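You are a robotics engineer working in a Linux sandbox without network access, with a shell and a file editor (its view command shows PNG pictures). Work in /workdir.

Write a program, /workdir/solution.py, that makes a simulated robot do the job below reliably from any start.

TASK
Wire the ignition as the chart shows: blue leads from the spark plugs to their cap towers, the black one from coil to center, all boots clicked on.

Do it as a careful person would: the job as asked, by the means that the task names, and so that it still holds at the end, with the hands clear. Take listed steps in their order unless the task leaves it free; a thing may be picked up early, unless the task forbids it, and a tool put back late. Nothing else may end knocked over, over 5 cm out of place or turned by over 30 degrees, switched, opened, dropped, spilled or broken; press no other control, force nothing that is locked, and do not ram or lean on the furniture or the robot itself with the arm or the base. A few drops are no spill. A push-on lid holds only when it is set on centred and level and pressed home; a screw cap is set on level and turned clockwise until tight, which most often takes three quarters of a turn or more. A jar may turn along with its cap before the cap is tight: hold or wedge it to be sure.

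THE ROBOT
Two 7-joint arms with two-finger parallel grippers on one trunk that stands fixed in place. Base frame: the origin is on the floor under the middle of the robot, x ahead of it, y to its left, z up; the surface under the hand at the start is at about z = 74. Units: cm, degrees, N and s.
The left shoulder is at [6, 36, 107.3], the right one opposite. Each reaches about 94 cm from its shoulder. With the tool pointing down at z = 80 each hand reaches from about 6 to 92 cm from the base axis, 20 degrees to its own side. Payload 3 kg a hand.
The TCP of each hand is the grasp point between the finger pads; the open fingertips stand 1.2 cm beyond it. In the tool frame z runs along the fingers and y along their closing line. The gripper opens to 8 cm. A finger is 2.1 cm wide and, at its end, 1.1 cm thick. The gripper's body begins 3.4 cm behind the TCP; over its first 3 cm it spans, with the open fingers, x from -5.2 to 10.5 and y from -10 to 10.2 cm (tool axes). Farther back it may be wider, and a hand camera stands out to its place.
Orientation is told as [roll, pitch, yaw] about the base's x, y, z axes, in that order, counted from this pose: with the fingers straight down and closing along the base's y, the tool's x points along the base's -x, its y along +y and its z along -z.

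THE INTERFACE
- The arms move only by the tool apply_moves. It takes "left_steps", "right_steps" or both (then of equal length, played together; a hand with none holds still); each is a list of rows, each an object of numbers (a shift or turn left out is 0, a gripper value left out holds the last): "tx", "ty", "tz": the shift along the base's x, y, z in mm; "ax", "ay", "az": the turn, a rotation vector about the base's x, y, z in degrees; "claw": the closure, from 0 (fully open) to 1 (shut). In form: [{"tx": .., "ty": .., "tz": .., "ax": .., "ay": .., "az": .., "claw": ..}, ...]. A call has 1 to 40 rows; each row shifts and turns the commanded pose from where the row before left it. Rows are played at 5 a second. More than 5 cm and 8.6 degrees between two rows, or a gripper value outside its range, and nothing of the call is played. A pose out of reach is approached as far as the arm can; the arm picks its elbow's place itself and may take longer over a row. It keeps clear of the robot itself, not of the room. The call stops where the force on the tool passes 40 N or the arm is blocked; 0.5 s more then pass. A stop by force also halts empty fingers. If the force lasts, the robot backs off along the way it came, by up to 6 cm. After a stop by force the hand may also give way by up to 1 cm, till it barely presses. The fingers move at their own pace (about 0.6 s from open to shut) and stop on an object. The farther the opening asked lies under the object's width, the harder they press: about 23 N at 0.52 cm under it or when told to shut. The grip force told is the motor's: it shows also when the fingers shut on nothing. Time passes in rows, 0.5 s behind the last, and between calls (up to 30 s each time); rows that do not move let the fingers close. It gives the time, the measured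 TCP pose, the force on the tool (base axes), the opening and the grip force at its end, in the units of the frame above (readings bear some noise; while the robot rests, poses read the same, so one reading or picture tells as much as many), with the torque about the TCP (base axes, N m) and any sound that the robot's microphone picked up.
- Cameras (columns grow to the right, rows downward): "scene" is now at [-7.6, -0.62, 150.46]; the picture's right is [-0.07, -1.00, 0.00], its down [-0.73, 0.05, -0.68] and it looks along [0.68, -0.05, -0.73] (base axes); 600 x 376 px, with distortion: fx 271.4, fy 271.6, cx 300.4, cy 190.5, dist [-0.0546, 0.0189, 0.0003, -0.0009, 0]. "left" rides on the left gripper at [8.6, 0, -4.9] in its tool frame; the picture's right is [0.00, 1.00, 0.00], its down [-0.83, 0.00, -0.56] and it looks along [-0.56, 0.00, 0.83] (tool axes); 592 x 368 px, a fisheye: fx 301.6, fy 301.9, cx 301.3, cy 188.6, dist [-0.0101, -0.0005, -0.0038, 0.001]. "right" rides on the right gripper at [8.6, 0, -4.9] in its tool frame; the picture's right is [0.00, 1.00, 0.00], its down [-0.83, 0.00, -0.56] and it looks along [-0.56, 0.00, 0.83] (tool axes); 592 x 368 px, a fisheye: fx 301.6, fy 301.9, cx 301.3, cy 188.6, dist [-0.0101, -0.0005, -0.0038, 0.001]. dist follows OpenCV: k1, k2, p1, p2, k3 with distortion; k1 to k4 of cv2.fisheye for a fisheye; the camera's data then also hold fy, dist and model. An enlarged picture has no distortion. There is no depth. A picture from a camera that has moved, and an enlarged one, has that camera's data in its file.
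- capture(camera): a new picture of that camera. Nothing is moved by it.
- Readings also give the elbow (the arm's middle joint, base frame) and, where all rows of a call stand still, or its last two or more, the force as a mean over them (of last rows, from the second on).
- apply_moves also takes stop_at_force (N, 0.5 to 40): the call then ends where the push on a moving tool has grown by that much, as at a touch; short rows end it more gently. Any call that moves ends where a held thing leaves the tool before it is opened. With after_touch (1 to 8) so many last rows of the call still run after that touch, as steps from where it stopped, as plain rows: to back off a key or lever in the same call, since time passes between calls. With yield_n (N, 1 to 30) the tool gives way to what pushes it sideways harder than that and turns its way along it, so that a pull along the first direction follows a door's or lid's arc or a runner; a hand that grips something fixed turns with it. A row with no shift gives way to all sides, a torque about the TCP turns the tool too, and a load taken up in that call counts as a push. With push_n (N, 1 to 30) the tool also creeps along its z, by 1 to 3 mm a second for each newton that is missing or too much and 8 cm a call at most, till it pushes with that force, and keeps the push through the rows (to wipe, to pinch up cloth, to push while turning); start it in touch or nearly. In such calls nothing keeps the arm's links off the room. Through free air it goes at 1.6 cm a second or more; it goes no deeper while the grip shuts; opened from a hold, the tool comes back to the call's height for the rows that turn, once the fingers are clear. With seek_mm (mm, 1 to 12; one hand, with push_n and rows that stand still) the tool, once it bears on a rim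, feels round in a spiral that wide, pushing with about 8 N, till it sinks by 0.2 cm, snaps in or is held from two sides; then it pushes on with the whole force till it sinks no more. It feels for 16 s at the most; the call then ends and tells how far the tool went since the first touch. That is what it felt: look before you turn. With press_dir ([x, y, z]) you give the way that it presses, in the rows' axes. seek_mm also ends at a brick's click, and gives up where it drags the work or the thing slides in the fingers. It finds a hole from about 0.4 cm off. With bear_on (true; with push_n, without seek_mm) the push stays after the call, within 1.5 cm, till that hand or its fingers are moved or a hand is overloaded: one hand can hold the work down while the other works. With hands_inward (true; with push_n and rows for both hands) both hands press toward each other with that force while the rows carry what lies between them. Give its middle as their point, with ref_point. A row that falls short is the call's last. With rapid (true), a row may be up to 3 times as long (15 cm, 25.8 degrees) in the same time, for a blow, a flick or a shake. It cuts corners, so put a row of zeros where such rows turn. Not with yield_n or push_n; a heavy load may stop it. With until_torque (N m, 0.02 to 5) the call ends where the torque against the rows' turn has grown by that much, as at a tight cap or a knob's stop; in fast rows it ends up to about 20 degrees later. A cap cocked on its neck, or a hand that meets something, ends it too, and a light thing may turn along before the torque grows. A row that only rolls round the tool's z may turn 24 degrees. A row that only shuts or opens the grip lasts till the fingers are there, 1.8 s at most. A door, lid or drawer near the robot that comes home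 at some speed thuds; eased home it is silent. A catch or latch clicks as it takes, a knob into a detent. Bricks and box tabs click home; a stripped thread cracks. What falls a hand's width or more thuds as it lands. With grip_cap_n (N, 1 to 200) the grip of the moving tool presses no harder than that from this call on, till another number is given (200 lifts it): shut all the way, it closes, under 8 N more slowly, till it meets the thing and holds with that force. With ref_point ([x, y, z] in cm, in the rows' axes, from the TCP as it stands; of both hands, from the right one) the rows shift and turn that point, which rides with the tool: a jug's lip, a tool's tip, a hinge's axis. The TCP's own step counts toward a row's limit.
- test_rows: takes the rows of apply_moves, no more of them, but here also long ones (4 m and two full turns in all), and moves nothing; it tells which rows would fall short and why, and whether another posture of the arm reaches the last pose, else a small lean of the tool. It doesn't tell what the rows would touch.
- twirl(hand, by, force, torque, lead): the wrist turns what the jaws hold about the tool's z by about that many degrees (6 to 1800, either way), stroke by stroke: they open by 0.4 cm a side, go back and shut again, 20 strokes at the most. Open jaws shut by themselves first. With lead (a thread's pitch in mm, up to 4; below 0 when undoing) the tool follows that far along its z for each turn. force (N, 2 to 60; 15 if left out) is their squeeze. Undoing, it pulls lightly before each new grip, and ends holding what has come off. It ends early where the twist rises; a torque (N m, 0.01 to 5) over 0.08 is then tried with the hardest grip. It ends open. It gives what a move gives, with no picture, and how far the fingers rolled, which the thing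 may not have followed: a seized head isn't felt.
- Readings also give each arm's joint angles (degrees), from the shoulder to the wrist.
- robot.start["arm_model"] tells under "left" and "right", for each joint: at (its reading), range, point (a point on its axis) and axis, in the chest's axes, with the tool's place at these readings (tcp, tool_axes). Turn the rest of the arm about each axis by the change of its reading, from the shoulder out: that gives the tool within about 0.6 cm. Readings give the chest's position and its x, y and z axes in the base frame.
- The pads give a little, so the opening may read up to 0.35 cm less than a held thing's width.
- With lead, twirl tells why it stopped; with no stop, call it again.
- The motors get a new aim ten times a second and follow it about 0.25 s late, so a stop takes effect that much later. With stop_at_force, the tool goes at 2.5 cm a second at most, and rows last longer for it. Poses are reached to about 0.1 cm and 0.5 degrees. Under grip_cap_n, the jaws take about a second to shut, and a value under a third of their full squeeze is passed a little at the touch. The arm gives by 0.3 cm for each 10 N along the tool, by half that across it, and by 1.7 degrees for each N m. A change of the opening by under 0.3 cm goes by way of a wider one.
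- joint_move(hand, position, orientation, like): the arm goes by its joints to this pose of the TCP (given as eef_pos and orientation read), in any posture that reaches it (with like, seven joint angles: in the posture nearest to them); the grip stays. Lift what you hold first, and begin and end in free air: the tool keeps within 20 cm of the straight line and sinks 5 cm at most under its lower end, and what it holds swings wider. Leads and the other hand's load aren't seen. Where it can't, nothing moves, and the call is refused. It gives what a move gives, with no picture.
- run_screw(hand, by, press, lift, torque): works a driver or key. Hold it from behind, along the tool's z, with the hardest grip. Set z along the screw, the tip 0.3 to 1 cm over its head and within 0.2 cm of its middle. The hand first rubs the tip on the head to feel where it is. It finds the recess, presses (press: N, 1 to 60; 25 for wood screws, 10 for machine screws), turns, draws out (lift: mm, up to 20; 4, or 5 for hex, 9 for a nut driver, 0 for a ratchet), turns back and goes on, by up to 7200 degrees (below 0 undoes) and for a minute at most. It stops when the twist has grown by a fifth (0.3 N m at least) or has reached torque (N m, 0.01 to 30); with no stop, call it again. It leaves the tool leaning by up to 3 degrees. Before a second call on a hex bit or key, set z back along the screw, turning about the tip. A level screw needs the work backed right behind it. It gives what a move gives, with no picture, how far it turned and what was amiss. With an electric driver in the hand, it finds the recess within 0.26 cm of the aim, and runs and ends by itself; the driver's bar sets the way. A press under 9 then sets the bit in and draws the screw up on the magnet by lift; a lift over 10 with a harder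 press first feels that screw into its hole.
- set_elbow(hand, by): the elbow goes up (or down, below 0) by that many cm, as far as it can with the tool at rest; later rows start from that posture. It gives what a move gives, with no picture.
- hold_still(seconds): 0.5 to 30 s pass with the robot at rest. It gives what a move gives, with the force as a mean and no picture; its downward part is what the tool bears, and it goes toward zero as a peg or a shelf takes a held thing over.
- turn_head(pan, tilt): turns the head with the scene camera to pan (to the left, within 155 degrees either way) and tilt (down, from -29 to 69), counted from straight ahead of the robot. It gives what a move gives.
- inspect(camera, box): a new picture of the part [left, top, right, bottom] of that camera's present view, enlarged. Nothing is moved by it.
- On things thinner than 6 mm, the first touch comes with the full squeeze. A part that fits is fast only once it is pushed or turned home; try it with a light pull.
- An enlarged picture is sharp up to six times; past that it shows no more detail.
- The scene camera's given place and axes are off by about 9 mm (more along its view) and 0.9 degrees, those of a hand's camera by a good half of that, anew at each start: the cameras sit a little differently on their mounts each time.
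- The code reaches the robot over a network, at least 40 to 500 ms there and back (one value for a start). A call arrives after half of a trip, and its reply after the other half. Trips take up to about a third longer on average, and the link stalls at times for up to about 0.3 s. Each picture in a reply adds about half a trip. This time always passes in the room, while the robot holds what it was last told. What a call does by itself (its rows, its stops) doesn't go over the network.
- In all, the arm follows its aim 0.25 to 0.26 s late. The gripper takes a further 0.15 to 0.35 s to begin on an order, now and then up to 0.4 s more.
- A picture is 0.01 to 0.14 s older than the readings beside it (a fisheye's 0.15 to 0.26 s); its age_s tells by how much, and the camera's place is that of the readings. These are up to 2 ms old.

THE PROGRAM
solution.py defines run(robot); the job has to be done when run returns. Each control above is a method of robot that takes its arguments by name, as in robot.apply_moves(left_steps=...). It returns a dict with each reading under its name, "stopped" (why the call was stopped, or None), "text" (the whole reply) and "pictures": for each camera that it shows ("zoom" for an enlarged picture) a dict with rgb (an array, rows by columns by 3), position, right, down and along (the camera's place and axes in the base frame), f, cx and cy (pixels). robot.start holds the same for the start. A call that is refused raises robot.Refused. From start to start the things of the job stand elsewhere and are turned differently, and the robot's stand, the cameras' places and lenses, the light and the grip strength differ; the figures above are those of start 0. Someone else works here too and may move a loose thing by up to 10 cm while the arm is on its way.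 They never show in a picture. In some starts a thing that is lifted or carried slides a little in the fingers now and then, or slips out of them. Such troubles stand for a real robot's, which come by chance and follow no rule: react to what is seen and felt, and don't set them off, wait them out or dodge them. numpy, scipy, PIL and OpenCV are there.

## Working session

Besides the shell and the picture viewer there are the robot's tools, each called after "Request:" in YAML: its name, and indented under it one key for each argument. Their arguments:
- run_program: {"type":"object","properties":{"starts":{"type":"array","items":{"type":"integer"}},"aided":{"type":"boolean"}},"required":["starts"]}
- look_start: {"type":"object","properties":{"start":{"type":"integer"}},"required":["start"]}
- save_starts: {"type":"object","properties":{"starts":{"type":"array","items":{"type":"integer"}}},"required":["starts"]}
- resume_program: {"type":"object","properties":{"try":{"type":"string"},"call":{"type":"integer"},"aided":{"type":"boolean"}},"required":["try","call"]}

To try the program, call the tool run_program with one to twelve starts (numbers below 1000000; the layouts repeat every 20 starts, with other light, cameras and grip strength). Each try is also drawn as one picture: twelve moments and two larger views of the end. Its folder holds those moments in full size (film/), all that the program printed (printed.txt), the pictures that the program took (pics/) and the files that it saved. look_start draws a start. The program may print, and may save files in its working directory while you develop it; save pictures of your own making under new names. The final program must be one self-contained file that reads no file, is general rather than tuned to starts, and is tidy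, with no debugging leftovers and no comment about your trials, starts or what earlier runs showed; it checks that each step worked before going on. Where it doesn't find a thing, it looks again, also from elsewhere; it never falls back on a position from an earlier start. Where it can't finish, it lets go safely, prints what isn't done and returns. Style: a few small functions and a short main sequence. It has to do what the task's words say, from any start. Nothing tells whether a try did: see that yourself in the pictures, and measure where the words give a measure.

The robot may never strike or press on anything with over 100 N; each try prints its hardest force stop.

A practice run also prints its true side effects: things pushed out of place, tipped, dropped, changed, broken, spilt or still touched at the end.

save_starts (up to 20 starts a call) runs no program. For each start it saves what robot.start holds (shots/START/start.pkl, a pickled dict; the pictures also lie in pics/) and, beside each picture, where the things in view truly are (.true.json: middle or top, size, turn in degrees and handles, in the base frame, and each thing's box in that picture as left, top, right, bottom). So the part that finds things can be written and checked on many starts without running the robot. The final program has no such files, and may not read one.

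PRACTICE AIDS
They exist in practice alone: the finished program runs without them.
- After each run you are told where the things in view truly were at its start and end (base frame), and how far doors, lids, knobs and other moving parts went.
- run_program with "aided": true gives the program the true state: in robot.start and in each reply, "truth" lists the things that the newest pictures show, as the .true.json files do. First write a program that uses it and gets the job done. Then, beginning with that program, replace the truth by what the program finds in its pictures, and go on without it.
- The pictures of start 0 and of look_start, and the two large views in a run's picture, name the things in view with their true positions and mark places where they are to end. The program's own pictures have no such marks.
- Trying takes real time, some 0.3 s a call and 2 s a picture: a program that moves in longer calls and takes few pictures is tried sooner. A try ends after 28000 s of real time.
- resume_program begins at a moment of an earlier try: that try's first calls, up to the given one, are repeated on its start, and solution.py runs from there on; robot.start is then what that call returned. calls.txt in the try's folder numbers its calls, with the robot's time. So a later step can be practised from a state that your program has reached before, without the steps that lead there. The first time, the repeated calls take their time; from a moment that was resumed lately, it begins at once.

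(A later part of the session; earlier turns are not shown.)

```bash
cd /workdir; ls runs/002_start0 runs/002_start0/*/; cat runs/002_start0/calls.txt | cut -c1-200; cut -c1-400 runs/002_start0/printed.txt | sed -n 2,75p
```

```text
runs/002_start0:
calls.txt
film
film.png
pics
printed.txt
solution.py

runs/002_start0/film/:
00_0s.png
01_0s.png
02_7s.png
03_7s.png
04_7s.png
05_7s.png
06_13s.png
07_13s.png
08_13s.png
09_13s.png
10_16s.png
11_16s.png

runs/002_start0/pics/:
000_left.json
000_left.png
000_right.json
000_right.png
000_scene.json
000_scene.png
003_zoom.json
003_zoom.png
004_zoom.json
004_zoom.png
005_zoom.json
005_zoom.png
008_left.json
008_left.png
009_zoom.json
009_zoom.png
013_left.json
013_left.png
014_zoom.json
014_zoom.png
016_left.json
016_left.png
017_zoom.json
017_zoom.png
1 2.6 s apply_moves
2 4.2 s apply_moves
3 4.2 s inspect
4 4.3 s inspect
5 4.4 s inspect
6 7.2 s apply_moves
7 7.3 s capture
8 7.4 s inspect
9 9.4 s apply_moves
10 12.9 s apply_moves
11 12.9 s capture
12 13.0 s inspect
13 15.3 s apply_moves
14 15.3 s capture
15 15.4 s inspect
time: 2.6
left_eef_pos: [54.86, 40.08, 104.85]
left_orientation: [0.0, 0.0, 0.0]
left_ft_force: [-0.3, 0.4, 0.5]
left_torque: [0.0, 0.0, -0.03]
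left_grip_width: 8.02
left_grip_force: 0.1
left_joint angles: [1.3, -8.3, -5.9, 131.6, -1.0, 56.6, -4.0]
left_elbow: [9.52, 36.67, 139.55]
right_eef_pos: [52.63, -34.45, 105.31]
right_orientation: [0.0, 0.0, 0.0]
right_ft_force: [0.2, -0.1, 0.3]
right_torque: [0.05, 0.0, -0.01]
right_grip_width: 8.02
right_grip_force: 0.0
right_joint angles: [1.9, -12.6, 0.0, 135.6, 0.0, 57.1, 1.9]
right_elbow: [7.12, -35.99, 139.81]
left joints allow a turn about the tool's z of: [210.0, -120.0]
chest position: [0.02, -0.01, 107.28]
chest axes: [[1.0, 0.0001, 0.0], [-0.0001, 1.0, 0.0], [0.0, 0.0, 1.0]]
head pan, tilt: [-4.0, 47.2] []
time: 4.2
left_eef_pos: [54.87, 40.08, 104.85]
left_orientation: [0.0, 0.0, 0.0]
left_ft_force: [0.5, 0.5, -0.5]
left_torque: [0.01, -0.03, 0.01]
left_grip_width: 8.02
left_grip_force: 0.0
left_joint angles: [1.3, -8.3, -5.9, 131.6, -1.0, 56.6, -4.0]
left_elbow: [9.52, 36.67, 139.55]
right_eef_pos: [55.04, -45.15, 104.84]
right_orientation: [0.0, 0.0, 0.0]
right_ft_force: [-0.3, 1.5, -0.5]
right_torque: [-0.02, 0.0, 0.02]
right_grip_width: 8.02
right_grip_force: 0.1
right_joint angles: [-3.4, -6.9, -7.1, 129.9, -1.0, 56.9, -9.9]
right_elbow: [10.51, -37.14, 139.66]
right joints allow a turn about the tool's z of: [130.0, -200.0]
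chest position: [0.02, -0.01, 107.28]
chest axes: [[1.0, 0.0, 0.0], [0.0, 1.0, -0.0001], [0.0, 0.0001, 1.0]]
head pan, tilt: [-4.0, 47.2] []
3.22 times; it has an f, cx and cy of its own {'position': array([ -7.61,  -0.61, 150.46]), 'right': array([-7.030e-02, -9.975e-01,  1.000e-04]), 'down': array([-0.7317,  0.0515, -0.6797]), 'along': array([ 0.678 , -0.0479, -0.7335]), 'f': 873.1, 'cx': 333.6, 'cy': 442.6, 'age_s': 0.027} (377, 600, 3)
time: 7.2
left_eef_pos: [47.82, 21.05, 84.19]
left_orientation: [0.0, 0.0, 0.0]
left_ft_force: [-0.6, 0.7, 0.1]
left_torque: [-0.03, -0.01, -0.01]
left_grip_width: 8.02
left_grip_force: 0.1
left_joint angles: [13.2, 9.3, 6.0, 148.1, -2.6, 22.7, 21.5]
left_elbow: [18.66, 32.23, 136.97]
right_eef_pos: [55.03, -45.14, 104.85]
right_orientation: [0.0, 0.0, 0.0]
right_ft_force: [-0.8, -0.4, 0.0]
right_torque: [-0.01, 0.0, 0.0]
right_grip_width: 8.02
right_grip_force: 0.1
right_joint angles: [-3.4, -6.9, -7.1, 130.0, -1.0, 56.9, -9.8]
right_elbow: [10.51, -37.14, 139.66]
left joints allow a turn about the tool's z of: [270.0, -100.0]
chest position: [0.02, -0.01, 107.28]
chest axes: [[1.0, -0.0001, 0.0], [0.0001, 1.0, 0.0], [0.0, 0.0, 1.0]]
head pan, tilt: [-4.0, 47.2] []
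taken
time: 9.4
left_eef_pos: [47.44, 21.39, 100.13]
left_orientation: [0.0, 0.0, 0.0]
left_ft_force: [0.3, 0.0, -0.2]
left_torque: [0.0, 0.02, 0.0]
left_grip_width: 8.02
left_grip_force: 0.0
left_joint angles: [12.9, -13.2, 6.5, 144.4, 2.0, 48.7, 17.9]
left_elbow: [6.63, 34.57, 139.96]
```

View /workdir/runs/002_start0/film.png

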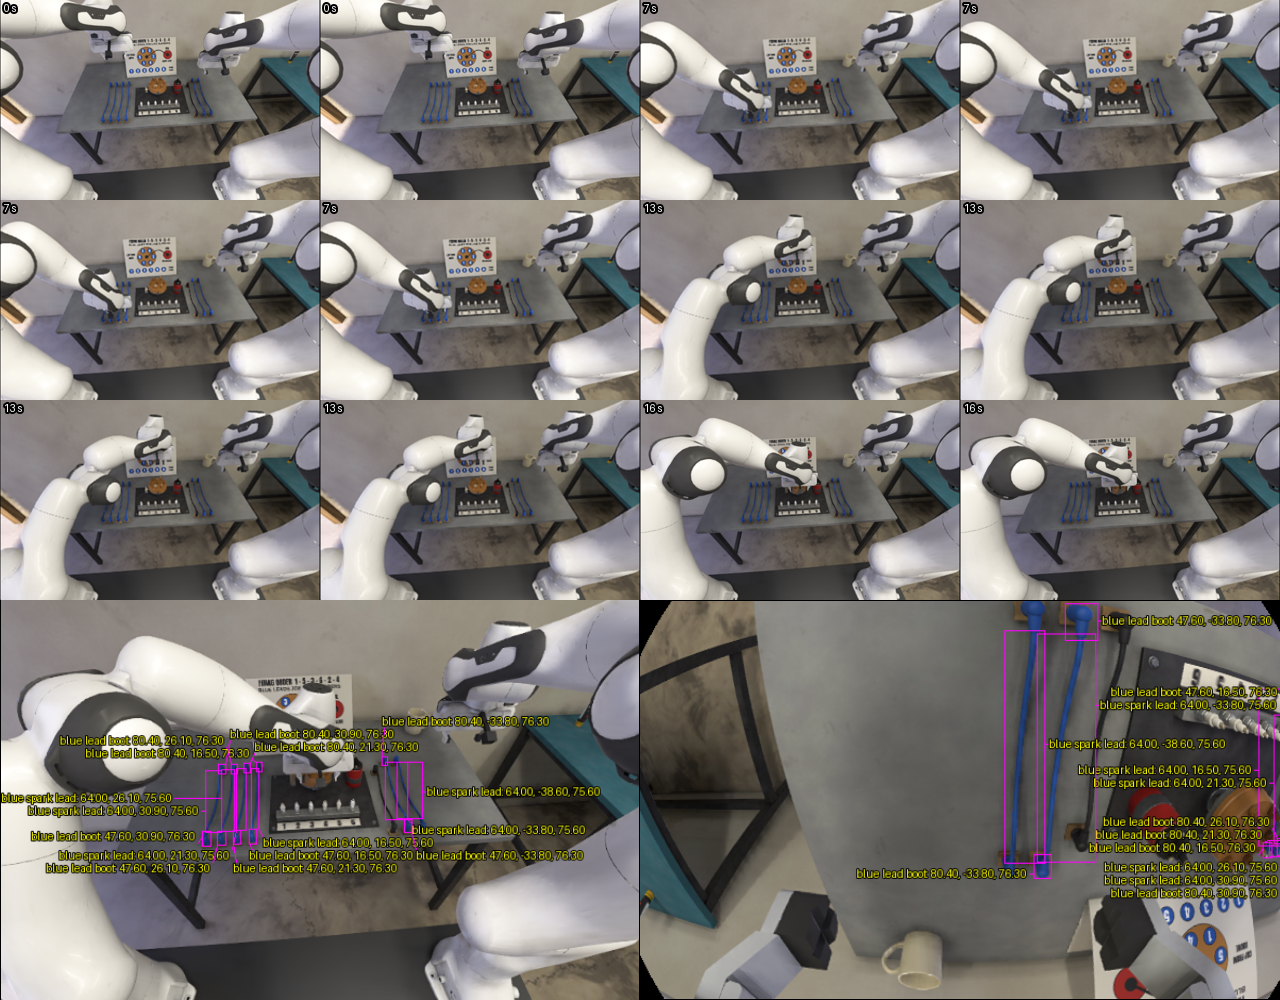

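```bash
cd /workdir; cat > mont.py <<'EOF'
import sys, cv2, numpy as np, os
def mont(files,out,cols=2,W=600,H=377):
    ims=[]
    for f in files:
        im=cv2.imread(f) if isinstance(f,str) else f
        s=min(W/im.shape[1],H/im.shape[0])
        im=cv2.resize(im,None,fx=s,fy=s,interpolation=cv2.INTER_CUBIC if s>1 else cv2.INTER_AREA)
        c=np.zeros((H,W,3),np.uint8); c[:min(H,im.shape[0]),:min(W,im.shape[1])]=im[:H,:W]
        if isinstance(f,str): cv2.putText(c,os.path.basename(f)[:-4],(3,14),0,0.5,(0,255,255),1)
        ims.append(c)
    while len(ims)%cols: ims.append(ims[0]*0)
    cv2.imwrite(out,np.vstack([np.hstack(ims[i:i+cols]) for i in range(0,len(ims),cols)]))
if __name__=='__main__':
    a=sys.argv
    W=int(a[3]); mont(a[4:],a[1],int(a[2]),W,int(W*0.628))
EOF
p=runs/002_start0/pics; python3 mont.py v/a.png 3 600 $p/003_zoom.png $p/004_zoom.png $p/005_zoom.png $p/008_left.png $p/009_zoom.png $p/013_left.png $p/014_zoom.png $p/016_left.png $p/017_zoom.png; cat $p/017_zoom.json
```

```text
{"position": [47.34, -5.18, 96.64], "right": [-0.0007, 1.0, 0.0007], "down": [0.8262, 0.0001, 0.5634], "along": [0.5634, 0.001, -0.8262], "f": 495.9, "cx": 298.9, "cy": 238.9, "age_s": 0.195}
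```

View /workdir/v/a.png

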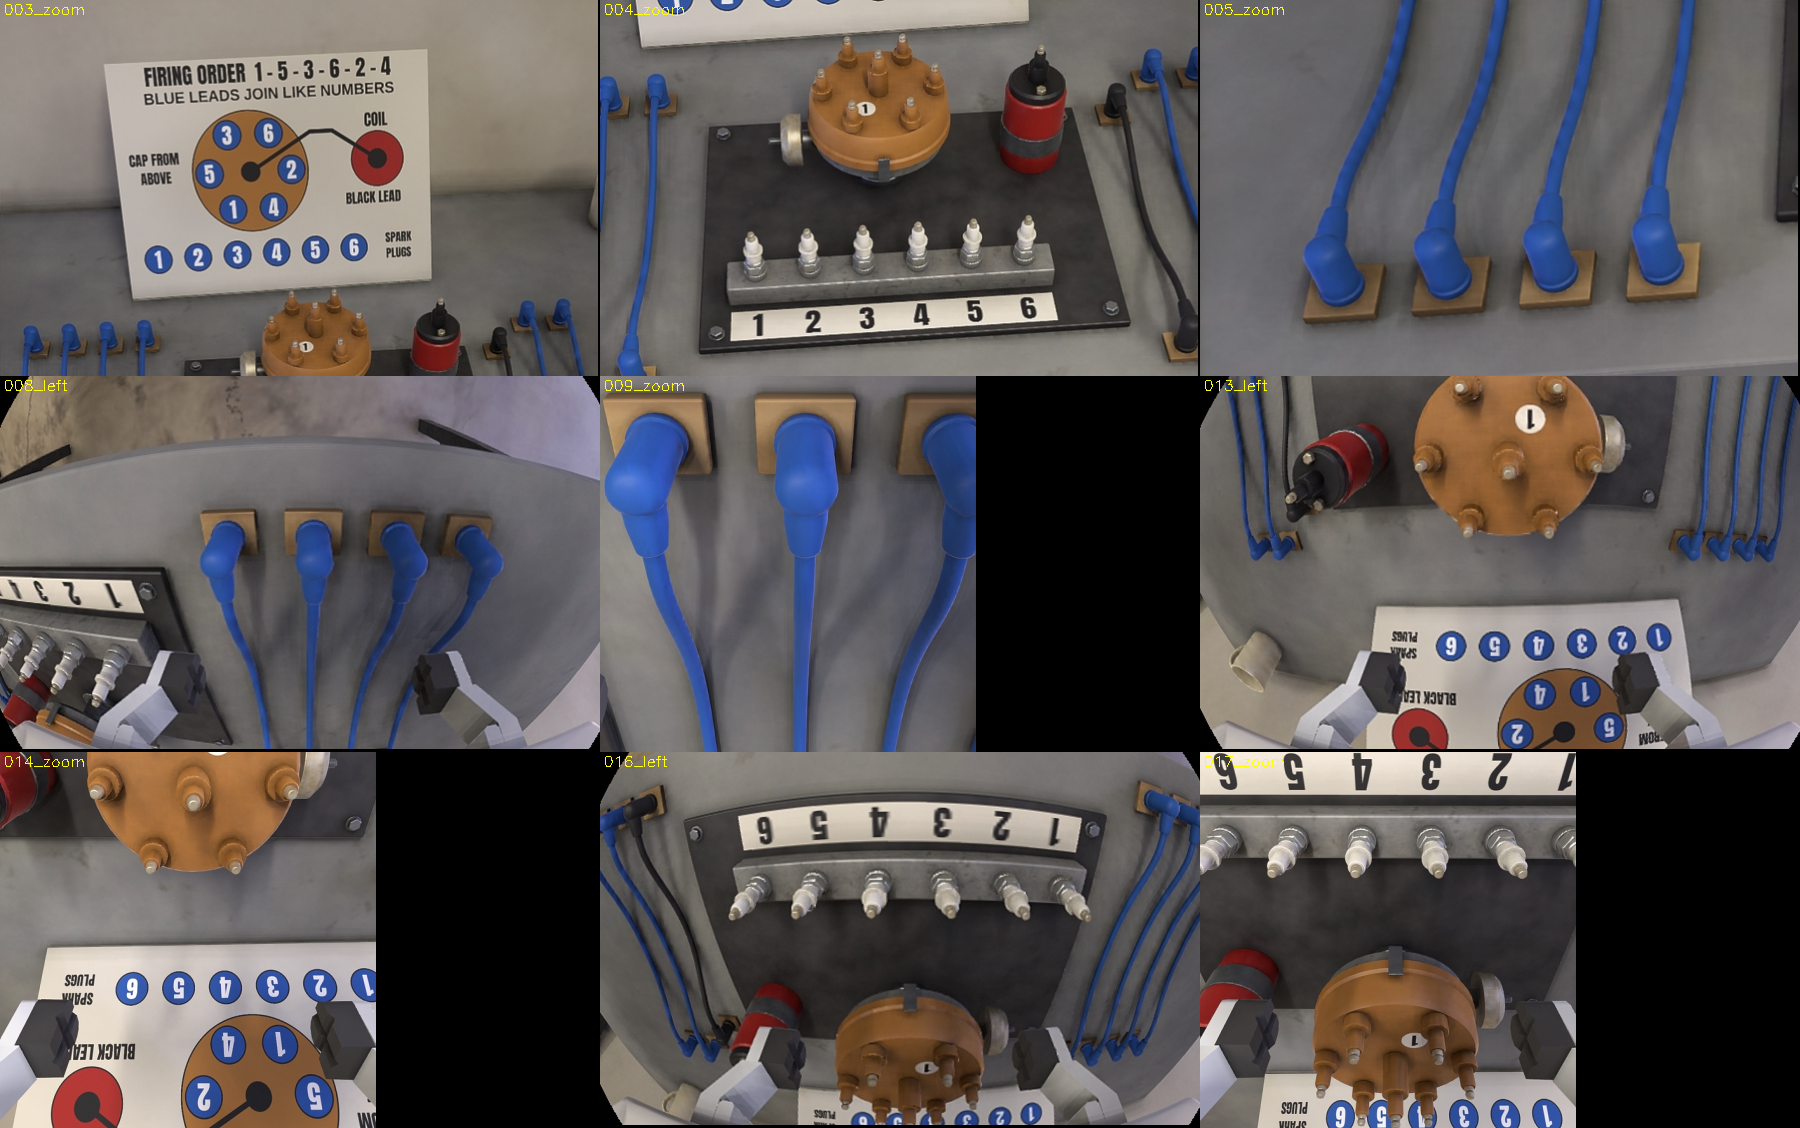

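```bash
cd /workdir; cat > geo.py <<'EOF'
import json, numpy as np, cv2
def load(f):
    c=json.load(open(f+'.json'))
    for k in ('position','right','down','along'): c[k]=np.array(c[k])
    c['rgb']=cv2.imread(f+'.png')[...,::-1].copy()
    return c
def ray(c,u,v):
    K=np.array([[c['f'],0,c['cx']],[0,c.get('fy',c['f']),c['cy']],[0,0,1]])
    p=np.array([[[u,v]]],float)
    if c.get('model')=='fisheye': x=cv2.fisheye.undistortPoints(p,K,np.array(c['dist'],float))[0,0]
    elif 'dist' in c: x=cv2.undistortPoints(p,K,np.array(c['dist'],float))[0,0]
    else: x=[(u-c['cx'])/c['f'],(v-c['cy'])/c['f']]
    d=c['right']*x[0]+c['down']*x[1]+c['along']
    return d/np.linalg.norm(d)
def tri(obs):
    A=np.zeros((3,3));b=np.zeros(3)
    for c,u,v in obs:
        d=ray(c,u,v);M=np.eye(3)-np.outer(d,d);A+=M;b+=M@c['position']
    X=np.linalg.solve(A,b)
    return X,[round(float(np.linalg.norm(np.cross(X-c['position'],ray(c,u,v)))),2) for c,u,v in obs]
def onz(c,u,v,z):
    d=ray(c,u,v); return c['position']+d*(z-c['position'][2])/d[2]
EOF
python3 -c "
from geo import *
np.set_printoptions(precision=2,suppress=True)
p='runs/002_start0/pics/'
a=load(p+'013_left');b=load(p+'016_left');s=load(p+'004_zoom')
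k=592/600
A=lambda x,y:(a,(x-1200)*k,(y-377)*k)
B=lambda x,y:(b,(x-600)*k,(y-754)*k)
S=lambda x,y:(s,x-600,y)
print('t1',tri([A(1558,388),B(934,1080),S(852,104)]))
print('t4',tri([A(1461,387),B(872,1080),S(911,100)]))
print('t5',tri([A(1597,467),S(821,73)]))
print('t2',tri([A(1421,466),S(936,67)]))
print('t3',tri([A(1551,531),S(847,40)]))
print('t6',tri([A(1467,531),S(902,37)]))
print('c',tri([A(1507,473),S(878,54)]))
print('coil',tri([A(1291,497),S(1041,48)]))
print('p1',tri([B(1086,917),S(751,235)]))
print('p3',tri([B(951,913),S(862,229)]))
print('p6',tri([B(734,916),S(1028,219)]))
"

```

```text
t1 (array([65.64, -2.38, 86.62]), [0.26, 1.06, 1.04])
t4 (array([65.52, -7.06, 86.81]), [0.18, 0.73, 0.85])
t5 (array([69.64,  0.45, 87.46]), [0.54, 0.54])
t2 (array([69.2 , -9.1 , 88.25]), [0.06, 0.06])
t3 (array([73.09, -1.97, 88.34]), [0.52, 0.52])
t6 (array([72.41, -6.6 , 89.21]), [0.29, 0.29])
c (array([69.28, -4.46, 89.83]), [0.42, 0.42])
coil (array([ 70.35, -18.14,  88.5 ]), [0.39, 0.39])
p1 (array([56.22,  7.1 , 81.25]), [0.58, 0.58])
p3 (array([55.15, -2.31, 82.76]), [0.56, 0.56])
p6 (array([ 55.  , -15.25,  83.04]), [0.38, 0.38])
```

```bash
cd /workdir; cat > xlib.py <<'EOF'
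import numpy as np, cv2
from scipy.spatial.transform import Rotation as Rot
np.set_printoptions(precision=2,suppress=True,linewidth=200)
class X:
    def __init__(s,robot): s.b=robot; s.r=robot.start
    def pos(s,h): return np.array(s.r[h+'_eef_pos'])
    def rot(s,h): return Rot.from_euler('xyz',s.r[h+'_orientation'],degrees=True)
    def show(s,h,tag=''):
        r=s.r
        extra=[l for l in r['text'].split('\n') if not l.startswith(('left_','right_','chest','head','time','left joints','right joints'))]
        print(tag,r['time'],h,r[h+'_eef_pos'],r[h+'_orientation'],'F',r[h+'_ft_force'],'T',r[h+'_torque'],'w',r[h+'_grip_width'],r[h+'_grip_force'],r['stopped'],extra)
    def rows(s,h,pos,rpy,step=3.0,claw=None):
        d=np.array(pos)-s.pos(h); w=(Rot.from_euler('xyz',rpy,degrees=True)*s.rot(h).inv()).as_rotvec(degrees=True)
        n=int(max(np.linalg.norm(d)/step,np.linalg.norm(w)/7))+1
        row=dict(tx=d[0]*10/n,ty=d[1]*10/n,tz=d[2]*10/n,ax=w[0]/n,ay=w[1]/n,az=w[2]/n)
        if claw is not None: row['claw']=claw
        return [row]*n
    def go(s,h,pos,rpy=(0,0,0),claw=None,step=3.0,tag='go',**kw):
        return s.mv(h,s.rows(h,pos,rpy,step,claw)+[{}],tag=tag,**kw)
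    def mv(s,h,rows,tag='mv',**kw):
        s.r=s.b.apply_moves(**{h+'_steps':rows},**kw); s.show(h,tag); return s.r
    def cam(s,h):
        R=s.rot(h).as_matrix()@np.diag([-1,1,-1.]); c=dict(s.b.start['pictures'][h]) if h in s.b.start.get('pictures',{}) else dict(f=301.6,cx=296,cy=184)
        c['position']=s.pos(h)+R@np.array([8.6,0,-4.9]); c['right']=R@[0,1,0]; c['down']=R@[-.826,0,-.563]; c['along']=R@[-.563,0,.826]
        return c
    def zoom(s,h,P,half):
        c=s.cam(h); d=np.array(P)-c['position']; x,y,z=d@c['right'],d@c['down'],d@c['along']
        r=np.hypot(x,y)+1e-9; t=np.arctan2(r,z); u=c['cx']+c['f']*t*x/r; v=c['cy']+c['f']*t*y/r
        w=c['f']*half/np.linalg.norm(d)
        box=[int(max(0,u-w)),int(max(0,v-w*.62)),int(min(592,u+w)),int(min(368,v+w*.62))]
        r=s.b.inspect(camera=h,box=box); print('zoom',box,r['text']); return r['pictures']['zoom']
EOF
cat > ex.py <<'EOF'
def run(robot):
    x=X(robot)
    x.go('right',[55,-45,105])
    x.go('left',[58,0,100])
    for pose,rpy in [([56,-4,96],(0,0,0)),([50,3,92],(0,0,-30)),([70,-4,98],(0,0,0)),([66,-4,96],(0,-20,0)),([66,-6,96],(0,0,-50))]:
        x.go('left',pose,rpy)
        print(x.r['left_joint angles'])
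        robot.capture(camera='left')
        for P,hf in [([69,-4.5,87],9),([55,-4,82],13)]:
            try: x.zoom('left',P,hf)
            except Exception as e: print(e)
    x.go('left',[48,-4,96]); x.go('left',[48,-4,86],(0,-25,0))
    robot.capture(camera='left')
    x.zoom('left',[55,-2.3,81],4)
    x.go('left',[48,-4,98]); x.go('left',[60,-14,95],(0,-25,0))
    x.zoom('left',[70.3,-18,88],4); x.zoom('left',[66,-7,87],4)
    x.go('left',[50,16,98])
    x.go('left',[41,16.5,82],(0,-30,0))
    x.zoom('left',[47.5,16.5,76.3],4)
    x.go('left',[47,11,84],(0,0,60))
    x.zoom('left',[47.5,16.5,76.3],4)
    x.mv('left',[{'claw':0.7},{},{},{}])
    robot.capture(camera='left')
    x.zoom('left',x.pos('left'),4)
EOF
cat xlib.py ex.py > solution.py
```

```text
(no output)
```

Request:
run_program:
  starts: [0]

```text
start 0: the program ran to its end; ended at 35 s after 38 calls; force stops 0; side effects: none; picture: runs/003_start0/film.png
truly, at the start (base frame, cm): blue spark lead middle [64.0, 16.5, 75.6]; blue lead boot middle [80.4, 16.5, 76.3], turned -180.0 degrees; blue lead boot middle [47.6, 16.5, 76.3], turned 0.0 degrees; blue spark lead middle [64.0, 21.3, 75.6]; blue lead boot middle [80.4, 21.3, 76.3], turned -180.0 degrees; blue lead boot middle [47.6, 21.3, 76.3], turned 0.0 degrees; blue spark lead middle [64.0, 26.1, 75.6]; blue lead boot middle [80.4, 26.1, 76.3], turned -180.0 degrees; blue lead boot middle [47.6, 26.1, 76.3], turned 0.0 degrees; blue spark lead middle [64.0, 30.9, 75.6]; blue lead boot middle [80.4, 30.9, 76.3], turned -180.0 degrees; blue lead boot middle [47.6, 30.9, 76.3], turned 0.0 degrees; blue spark lead middle [64.0, -33.8, 75.6]; blue lead boot middle [80.4, -33.8, 76.3], turned -180.0 degrees; blue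 lead boot middle [47.6, -33.8, 76.3], turned 0.0 degrees; blue spark lead middle [64.0, -38.6, 75.6]
truly, at the end (base frame, cm): blue spark lead middle [64.0, 16.5, 75.6]; blue lead boot middle [80.4, 16.5, 76.3], turned -180.0 degrees; blue lead boot middle [47.6, 16.5, 76.3], turned 0.0 degrees; blue spark lead middle [64.0, 21.3, 75.6]; blue lead boot middle [80.4, 21.3, 76.3], turned -180.0 degrees; blue lead boot middle [47.6, 21.3, 76.3], turned 0.0 degrees; blue spark lead middle [64.0, 26.1, 75.6]; blue lead boot middle [80.4, 26.1, 76.3], turned -180.0 degrees; blue lead boot middle [47.6, 26.1, 76.3], turned 0.0 degrees; blue spark lead middle [64.0, 30.9, 75.6]; blue lead boot middle [80.4, 30.9, 76.3], turned -180.0 degrees; blue lead boot middle [47.6, 30.9, 76.3], turned 0.0 degrees; blue spark lead middle [64.0, -33.8, 75.6]; blue lead boot middle [80.4, -33.8, 76.3], turned -180.0 degrees; blue lead boot middle [47.6, -33.8, 76.3], turned 0.0 degrees; blue spark lead middle [64.0, -38.6, 75.6]
9.79, 2.93, 92.06] [0.1, 0.2, -30.1] F [0.2, 0.3, -1.1] T [0.02, 0.03, -0.02] w 8.02 0.0 None []
[19.9, 12.8, 17.2, 126.8, -5.8, 41.2, 11.0]
zoom [246, 327, 423, 368] 2.77 times; it has an f, cx and cy of its own
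zoom [81, 153, 428, 368] 1.22 times; it has an f, cx and cy of its own
go 9.7 left [70.0, -3.92, 97.94] [-0.2, 0.0, 0.0] F [-0.8, 1.2, -0.2] T [0.0, -0.01, 0.0] w 8.02 0.1 None []
[25.9, 43.9, 9.3, 67.1, -6.7, 69.4, 35.0]
zoom [137, 47, 446, 238] 1.58 times; it has an f, cx and cy of its own
zoom [121, 0, 480, 29] 1.20 times; it has an f, cx and cy of its own
go 11.3 left [66.13, -4.16, 96.24] [0.1, -20.1, 0.2] F [-0.2, 0.2, 0.4] T [0.0, 0.02, -0.03] w 8.02 0.0 None []
[33.1, 29.7, 2.5, 97.9, -21.1, 37.7, 50.4]
zoom [131, 60, 457, 262] 1.51 times; it has an f, cx and cy of its own
zoom [59, 0, 551, 28] 0.72 times; it has an f, cx and cy of its own
go 14.0 left [65.93, -6.03, 95.8] [-0.3, -0.1, -50.0] F [0.6, -0.1, -0.6] T [0.0, 0.01, -0.01] w 8.02 0.2 None []
[21.7, 40.8, 18.3, 77.3, -12.9, 63.9, -8.5]
zoom [201, 90, 522, 288] 1.49 times; it has an f, cx and cy of its own
zoom [0, 0, 383, 137] 0.80 times; it has an f, cx and cy of its own
go 16.7 left [47.92, -4.01, 96.12] [0.0, 0.0, 0.0] F [-0.3, 0.2, -0.2] T [-0.01, -0.02, -0.02] w 8.02 0.0 None []
go 18.3 left [48.16, -3.9, 85.95] [0.2, -24.8, -0.1] F [0.5, 0.4, 0.1] T [0.0, 0.01, -0.01] w 8.02 0.1 None []
zoom [260, 208, 396, 292] 4.06 times; it has an f, cx and cy of its own
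go 20.2 left [47.92, -4.13, 98.11] [0.1, -0.3, -0.3] F [0.1, -0.3, 0.7] T [0.0, 0.0, 0.02] w 8.02 0.0 None []
go 22.3 left [59.98, -13.97, 94.85] [-0.2, -25.1, 0.3] F [0.6, -0.9, -0.8] T [0.01, 0.02, -0.04] w 8.02 0.1 None []
zoom [190, 205, 300, 273] 4.98 times; it has an f, cx and cy of its own
zoom [350, 161, 474, 238] 3.99 times; it has an f, cx and cy of its own
go 25.5 left [50.04, 15.86, 98.03] [0.1, 0.2, -0.1] F [-0.7, 0.4, 0.1] T [0.0, 0.03, 0.02] w 8.02 0.0 None []
go 29.9 left [41.07, 16.58, 82.01] [-0.1, -29.9, 0.2] F [-0.2, -0.2, 0.0] T [0.0, -0.01, 0.01] w 8.02 0.0 None []
zoom [229, 180, 369, 266] 4.06 times; it has an f, cx and cy of its own
go 32.8 left [46.88, 10.97, 84.07] [0.0, -0.2, 60.1] F [0.1, -0.2, -0.3] T [0.0, -0.01, -0.01] w 8.02 0.1 None []
zoom [273, 216, 401, 295] 4.28 times; it has an f, cx and cy of its own
mv 35.1 left [46.88, 10.97, 84.06] [-0.1, -0.2, 60.0] F [-0.4, 0.9, 0.2] T [0.02, 0.01, 0.02] w 2.42 0.1 None []
zoom [179, 250, 423, 368] 1.98 times; it has an f, cx and cy of its own
```

```bash
cd /workdir; ls runs/003_start0/pics/*.png | xargs -n1 basename | tr '\n' ' '; p=runs/003_start0/pics; python3 mont.py v/a.png 3 600 $(ls $p/*.png | tail -n 9)
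```

```text
000_left.png 000_right.png 000_scene.png 004_left.png 006_zoom.png 007_zoom.png 009_left.png 010_zoom.png 011_zoom.png 013_left.png 014_zoom.png 015_zoom.png 018_left.png 019_zoom.png 020_zoom.png 022_left.png 023_zoom.png 024_zoom.png 028_left.png 029_zoom.png 033_zoom.png 034_zoom.png 038_zoom.png 040_zoom.png 043_left.png 044_zoom.png 
```

View /workdir/v/a.png

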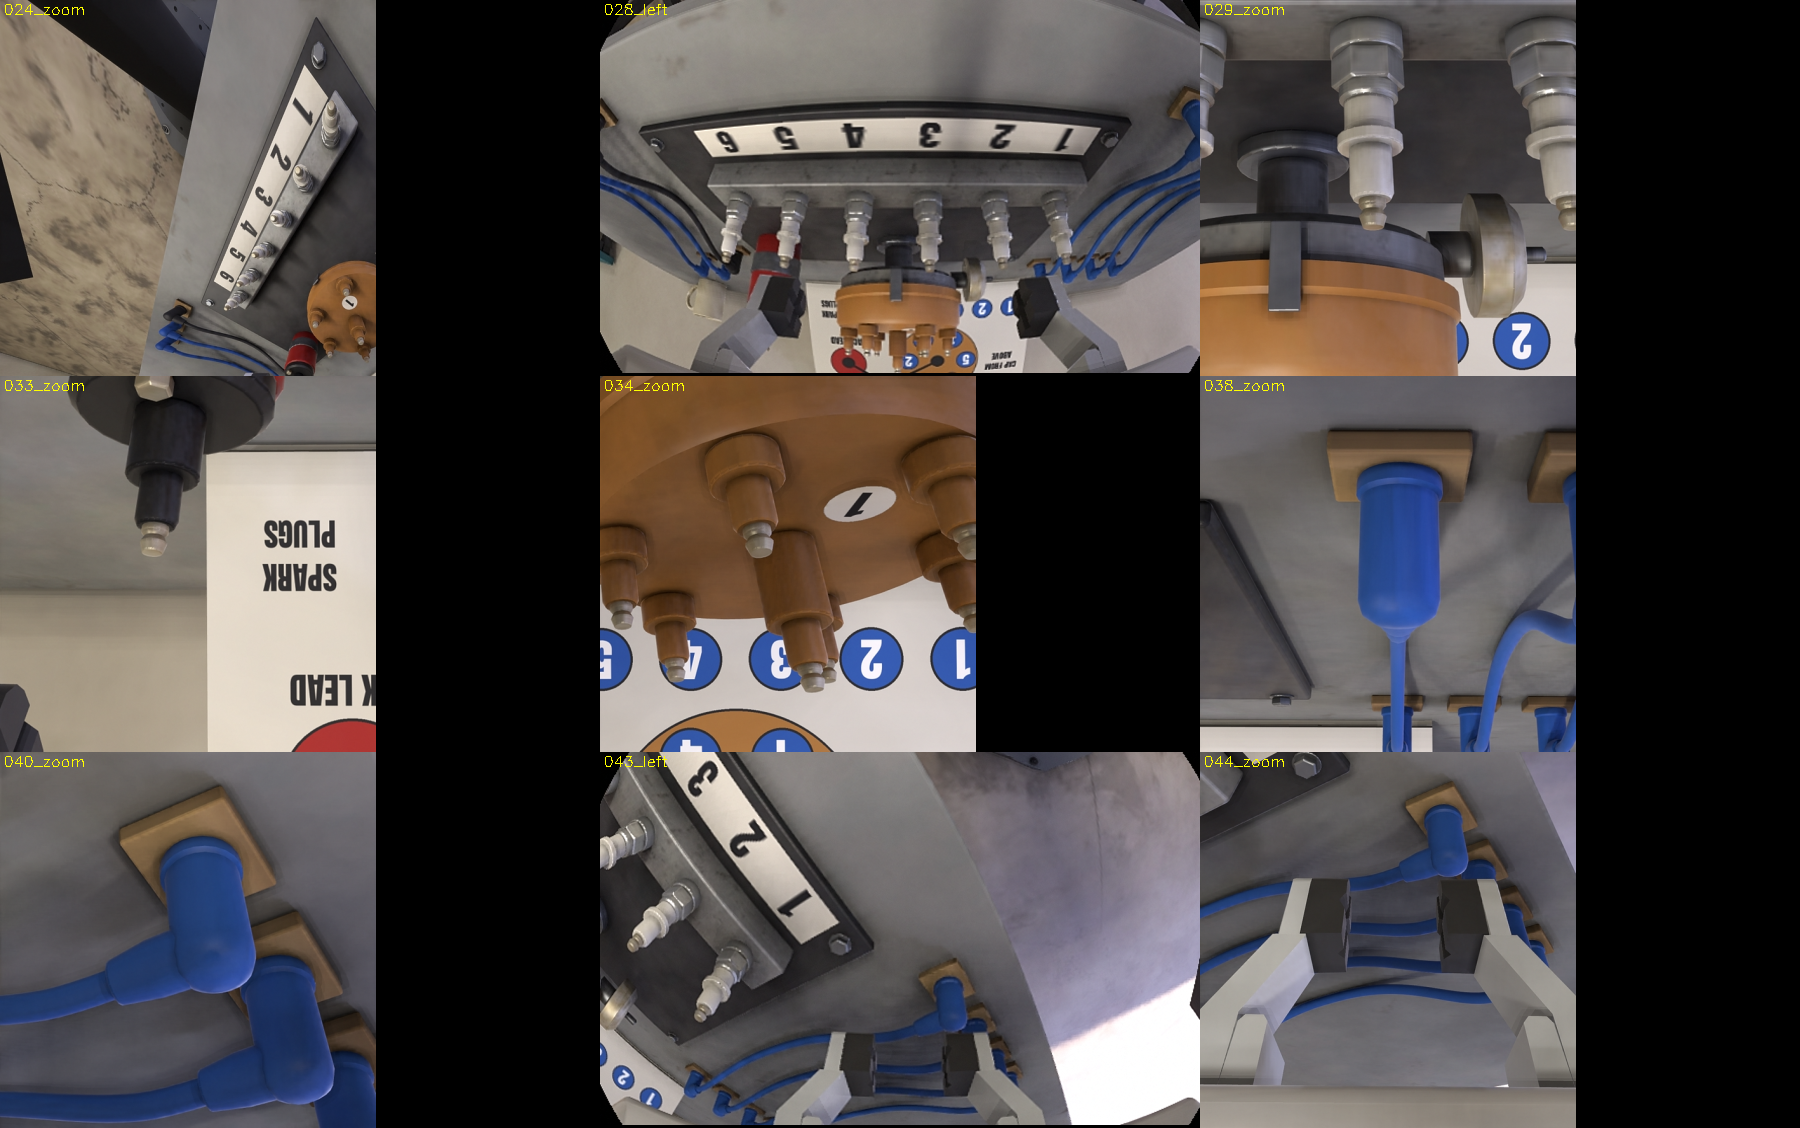

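```bash
cd /workdir; p=runs/003_start0/pics; python3 mont.py v/a.png 3 600 $p/004_left.png $p/009_left.png $p/013_left.png $p/018_left.png $p/022_left.png $p/014_zoom.png; cat $p/014_zoom.json; cat $p/013_left.json; grep -h "^go\|^\[" runs/003_start0/printed.txt | head -20
```

```text
{"position": [61.4, -3.9, 102.83], "right": [-0.0003, 1.0, -0.0034], "down": [0.8256, 0.0022, 0.5643], "along": [0.5643, -0.0026, -0.8256], "f": 477.3, "cx": 319.1, "cy": 389.2, "age_s": 0.186}{"position": [61.39, -3.9, 102.83], "right": [-0.0005, 1.0, -0.0033], "down": [0.8258, 0.0023, 0.564], "along": [0.564, -0.0024, -0.8258], "f": 301.6, "cx": 301.3, "cy": 188.6, "fy": 301.9, "dist": [-0.0101, -0.0005, -0.0038, 0.001], "model": "fisheye", "age_s": 0.196}go 1.6 right [54.98, -45.08, 104.96] [0.0, 0.0, 0.0] F [-0.3, -0.4, -0.8] T [0.01, 0.0, 0.01] w 8.02 0.2 None []
go 3.8 left [58.04, -0.22, 99.95] [0.0, 0.0, 0.0] F [0.4, -0.8, 0.2] T [0.0, -0.03, 0.02] w 8.02 0.2 None []
go 5.0 left [56.08, -3.7, 95.96] [0.0, 0.0, 0.0] F [-0.7, -0.2, -0.3] T [0.03, -0.01, 0.02] w 8.02 0.1 None []
[26.6, 22.8, 13.0, 105.1, -6.3, 52.8, 42.5]
go 7.0 left [49.79, 2.93, 92.06] [0.1, 0.2, -30.1] F [0.2, 0.3, -1.1] T [0.02, 0.03, -0.02] w 8.02 0.0 None []
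[19.9, 12.8, 17.2, 126.8, -5.8, 41.2, 11.0]
go 9.7 left [70.0, -3.92, 97.94] [-0.2, 0.0, 0.0] F [-0.8, 1.2, -0.2] T [0.0, -0.01, 0.0] w 8.02 0.1 None []
[25.9, 43.9, 9.3, 67.1, -6.7, 69.4, 35.0]
go 11.3 left [66.13, -4.16, 96.24] [0.1, -20.1, 0.2] F [-0.2, 0.2, 0.4] T [0.0, 0.02, -0.03] w 8.02 0.0 None []
[33.1, 29.7, 2.5, 97.9, -21.1, 37.7, 50.4]
go 14.0 left [65.93, -6.03, 95.8] [-0.3, -0.1, -50.0] F [0.6, -0.1, -0.6] T [0.0, 0.01, -0.01] w 8.02 0.2 None []
[21.7, 40.8, 18.3, 77.3, -12.9, 63.9, -8.5]
go 16.7 left [47.92, -4.01, 96.12] [0.0, 0.0, 0.0] F [-0.3, 0.2, -0.2] T [-0.01, -0.02, -0.02] w 8.02 0.0 None []
go 18.3 left [48.16, -3.9, 85.95] [0.2, -24.8, -0.1] F [0.5, 0.4, 0.1] T [0.0, 0.01, -0.01] w 8.02 0.1 None []
go 20.2 left [47.92, -4.13, 98.11] [0.1, -0.3, -0.3] F [0.1, -0.3, 0.7] T [0.0, 0.0, 0.02] w 8.02 0.0 None []
go 22.3 left [59.98, -13.97, 94.85] [-0.2, -25.1, 0.3] F [0.6, -0.9, -0.8] T [0.01, 0.02, -0.04] w 8.02 0.1 None []
go 25.5 left [50.04, 15.86, 98.03] [0.1, 0.2, -0.1] F [-0.7, 0.4, 0.1] T [0.0, 0.03, 0.02] w 8.02 0.0 None []
go 29.9 left [41.07, 16.58, 82.01] [-0.1, -29.9, 0.2] F [-0.2, -0.2, 0.0] T [0.0, -0.01, 0.01] w 8.02 0.0 None []
go 32.8 left [46.88, 10.97, 84.07] [0.0, -0.2, 60.1] F [0.1, -0.2, -0.3] T [0.0, -0.01, -0.01] w 8.02 0.1 None []
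```

View /workdir/v/a.png

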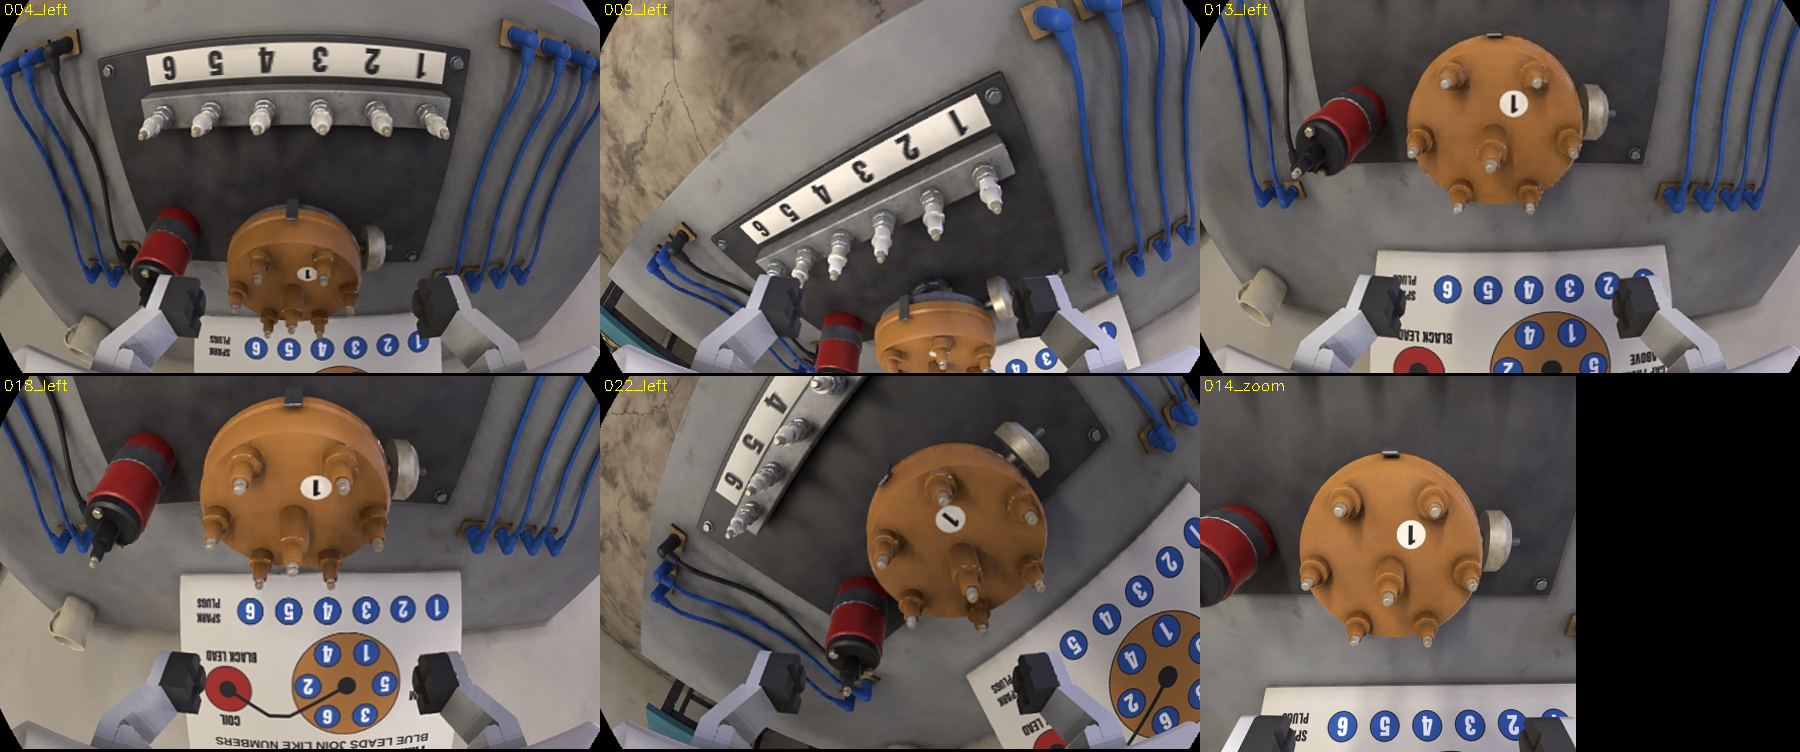

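```bash
cd /workdir; p=runs/003_start0/pics; python3 -c "
import cv2,numpy as np
p='$p/'
ims=[cv2.imread(p+f+'_zoom.png') for f in ['029','034','033','038','040','044']]
print([i.shape for i in ims])
cv2.imwrite('v/a.png',np.vstack([np.hstack(ims[:3]),np.hstack(ims[3:])]))
"; cat $p/029_zoom.json
```

```text
[(592, 592, 3), (592, 592, 3), (592, 592, 3), (592, 592, 3), (592, 592, 3), (592, 592, 3)]
{"position": [38.25, -3.96, 86.76], "right": [0.0014, 1.0, 0.0029], "down": [0.5142, -0.0032, 0.8576], "along": [0.8576, 0.0002, -0.5142], "f": 1224.6, "cx": 176.0, "cy": 29.7, "age_s": 0.203}
```

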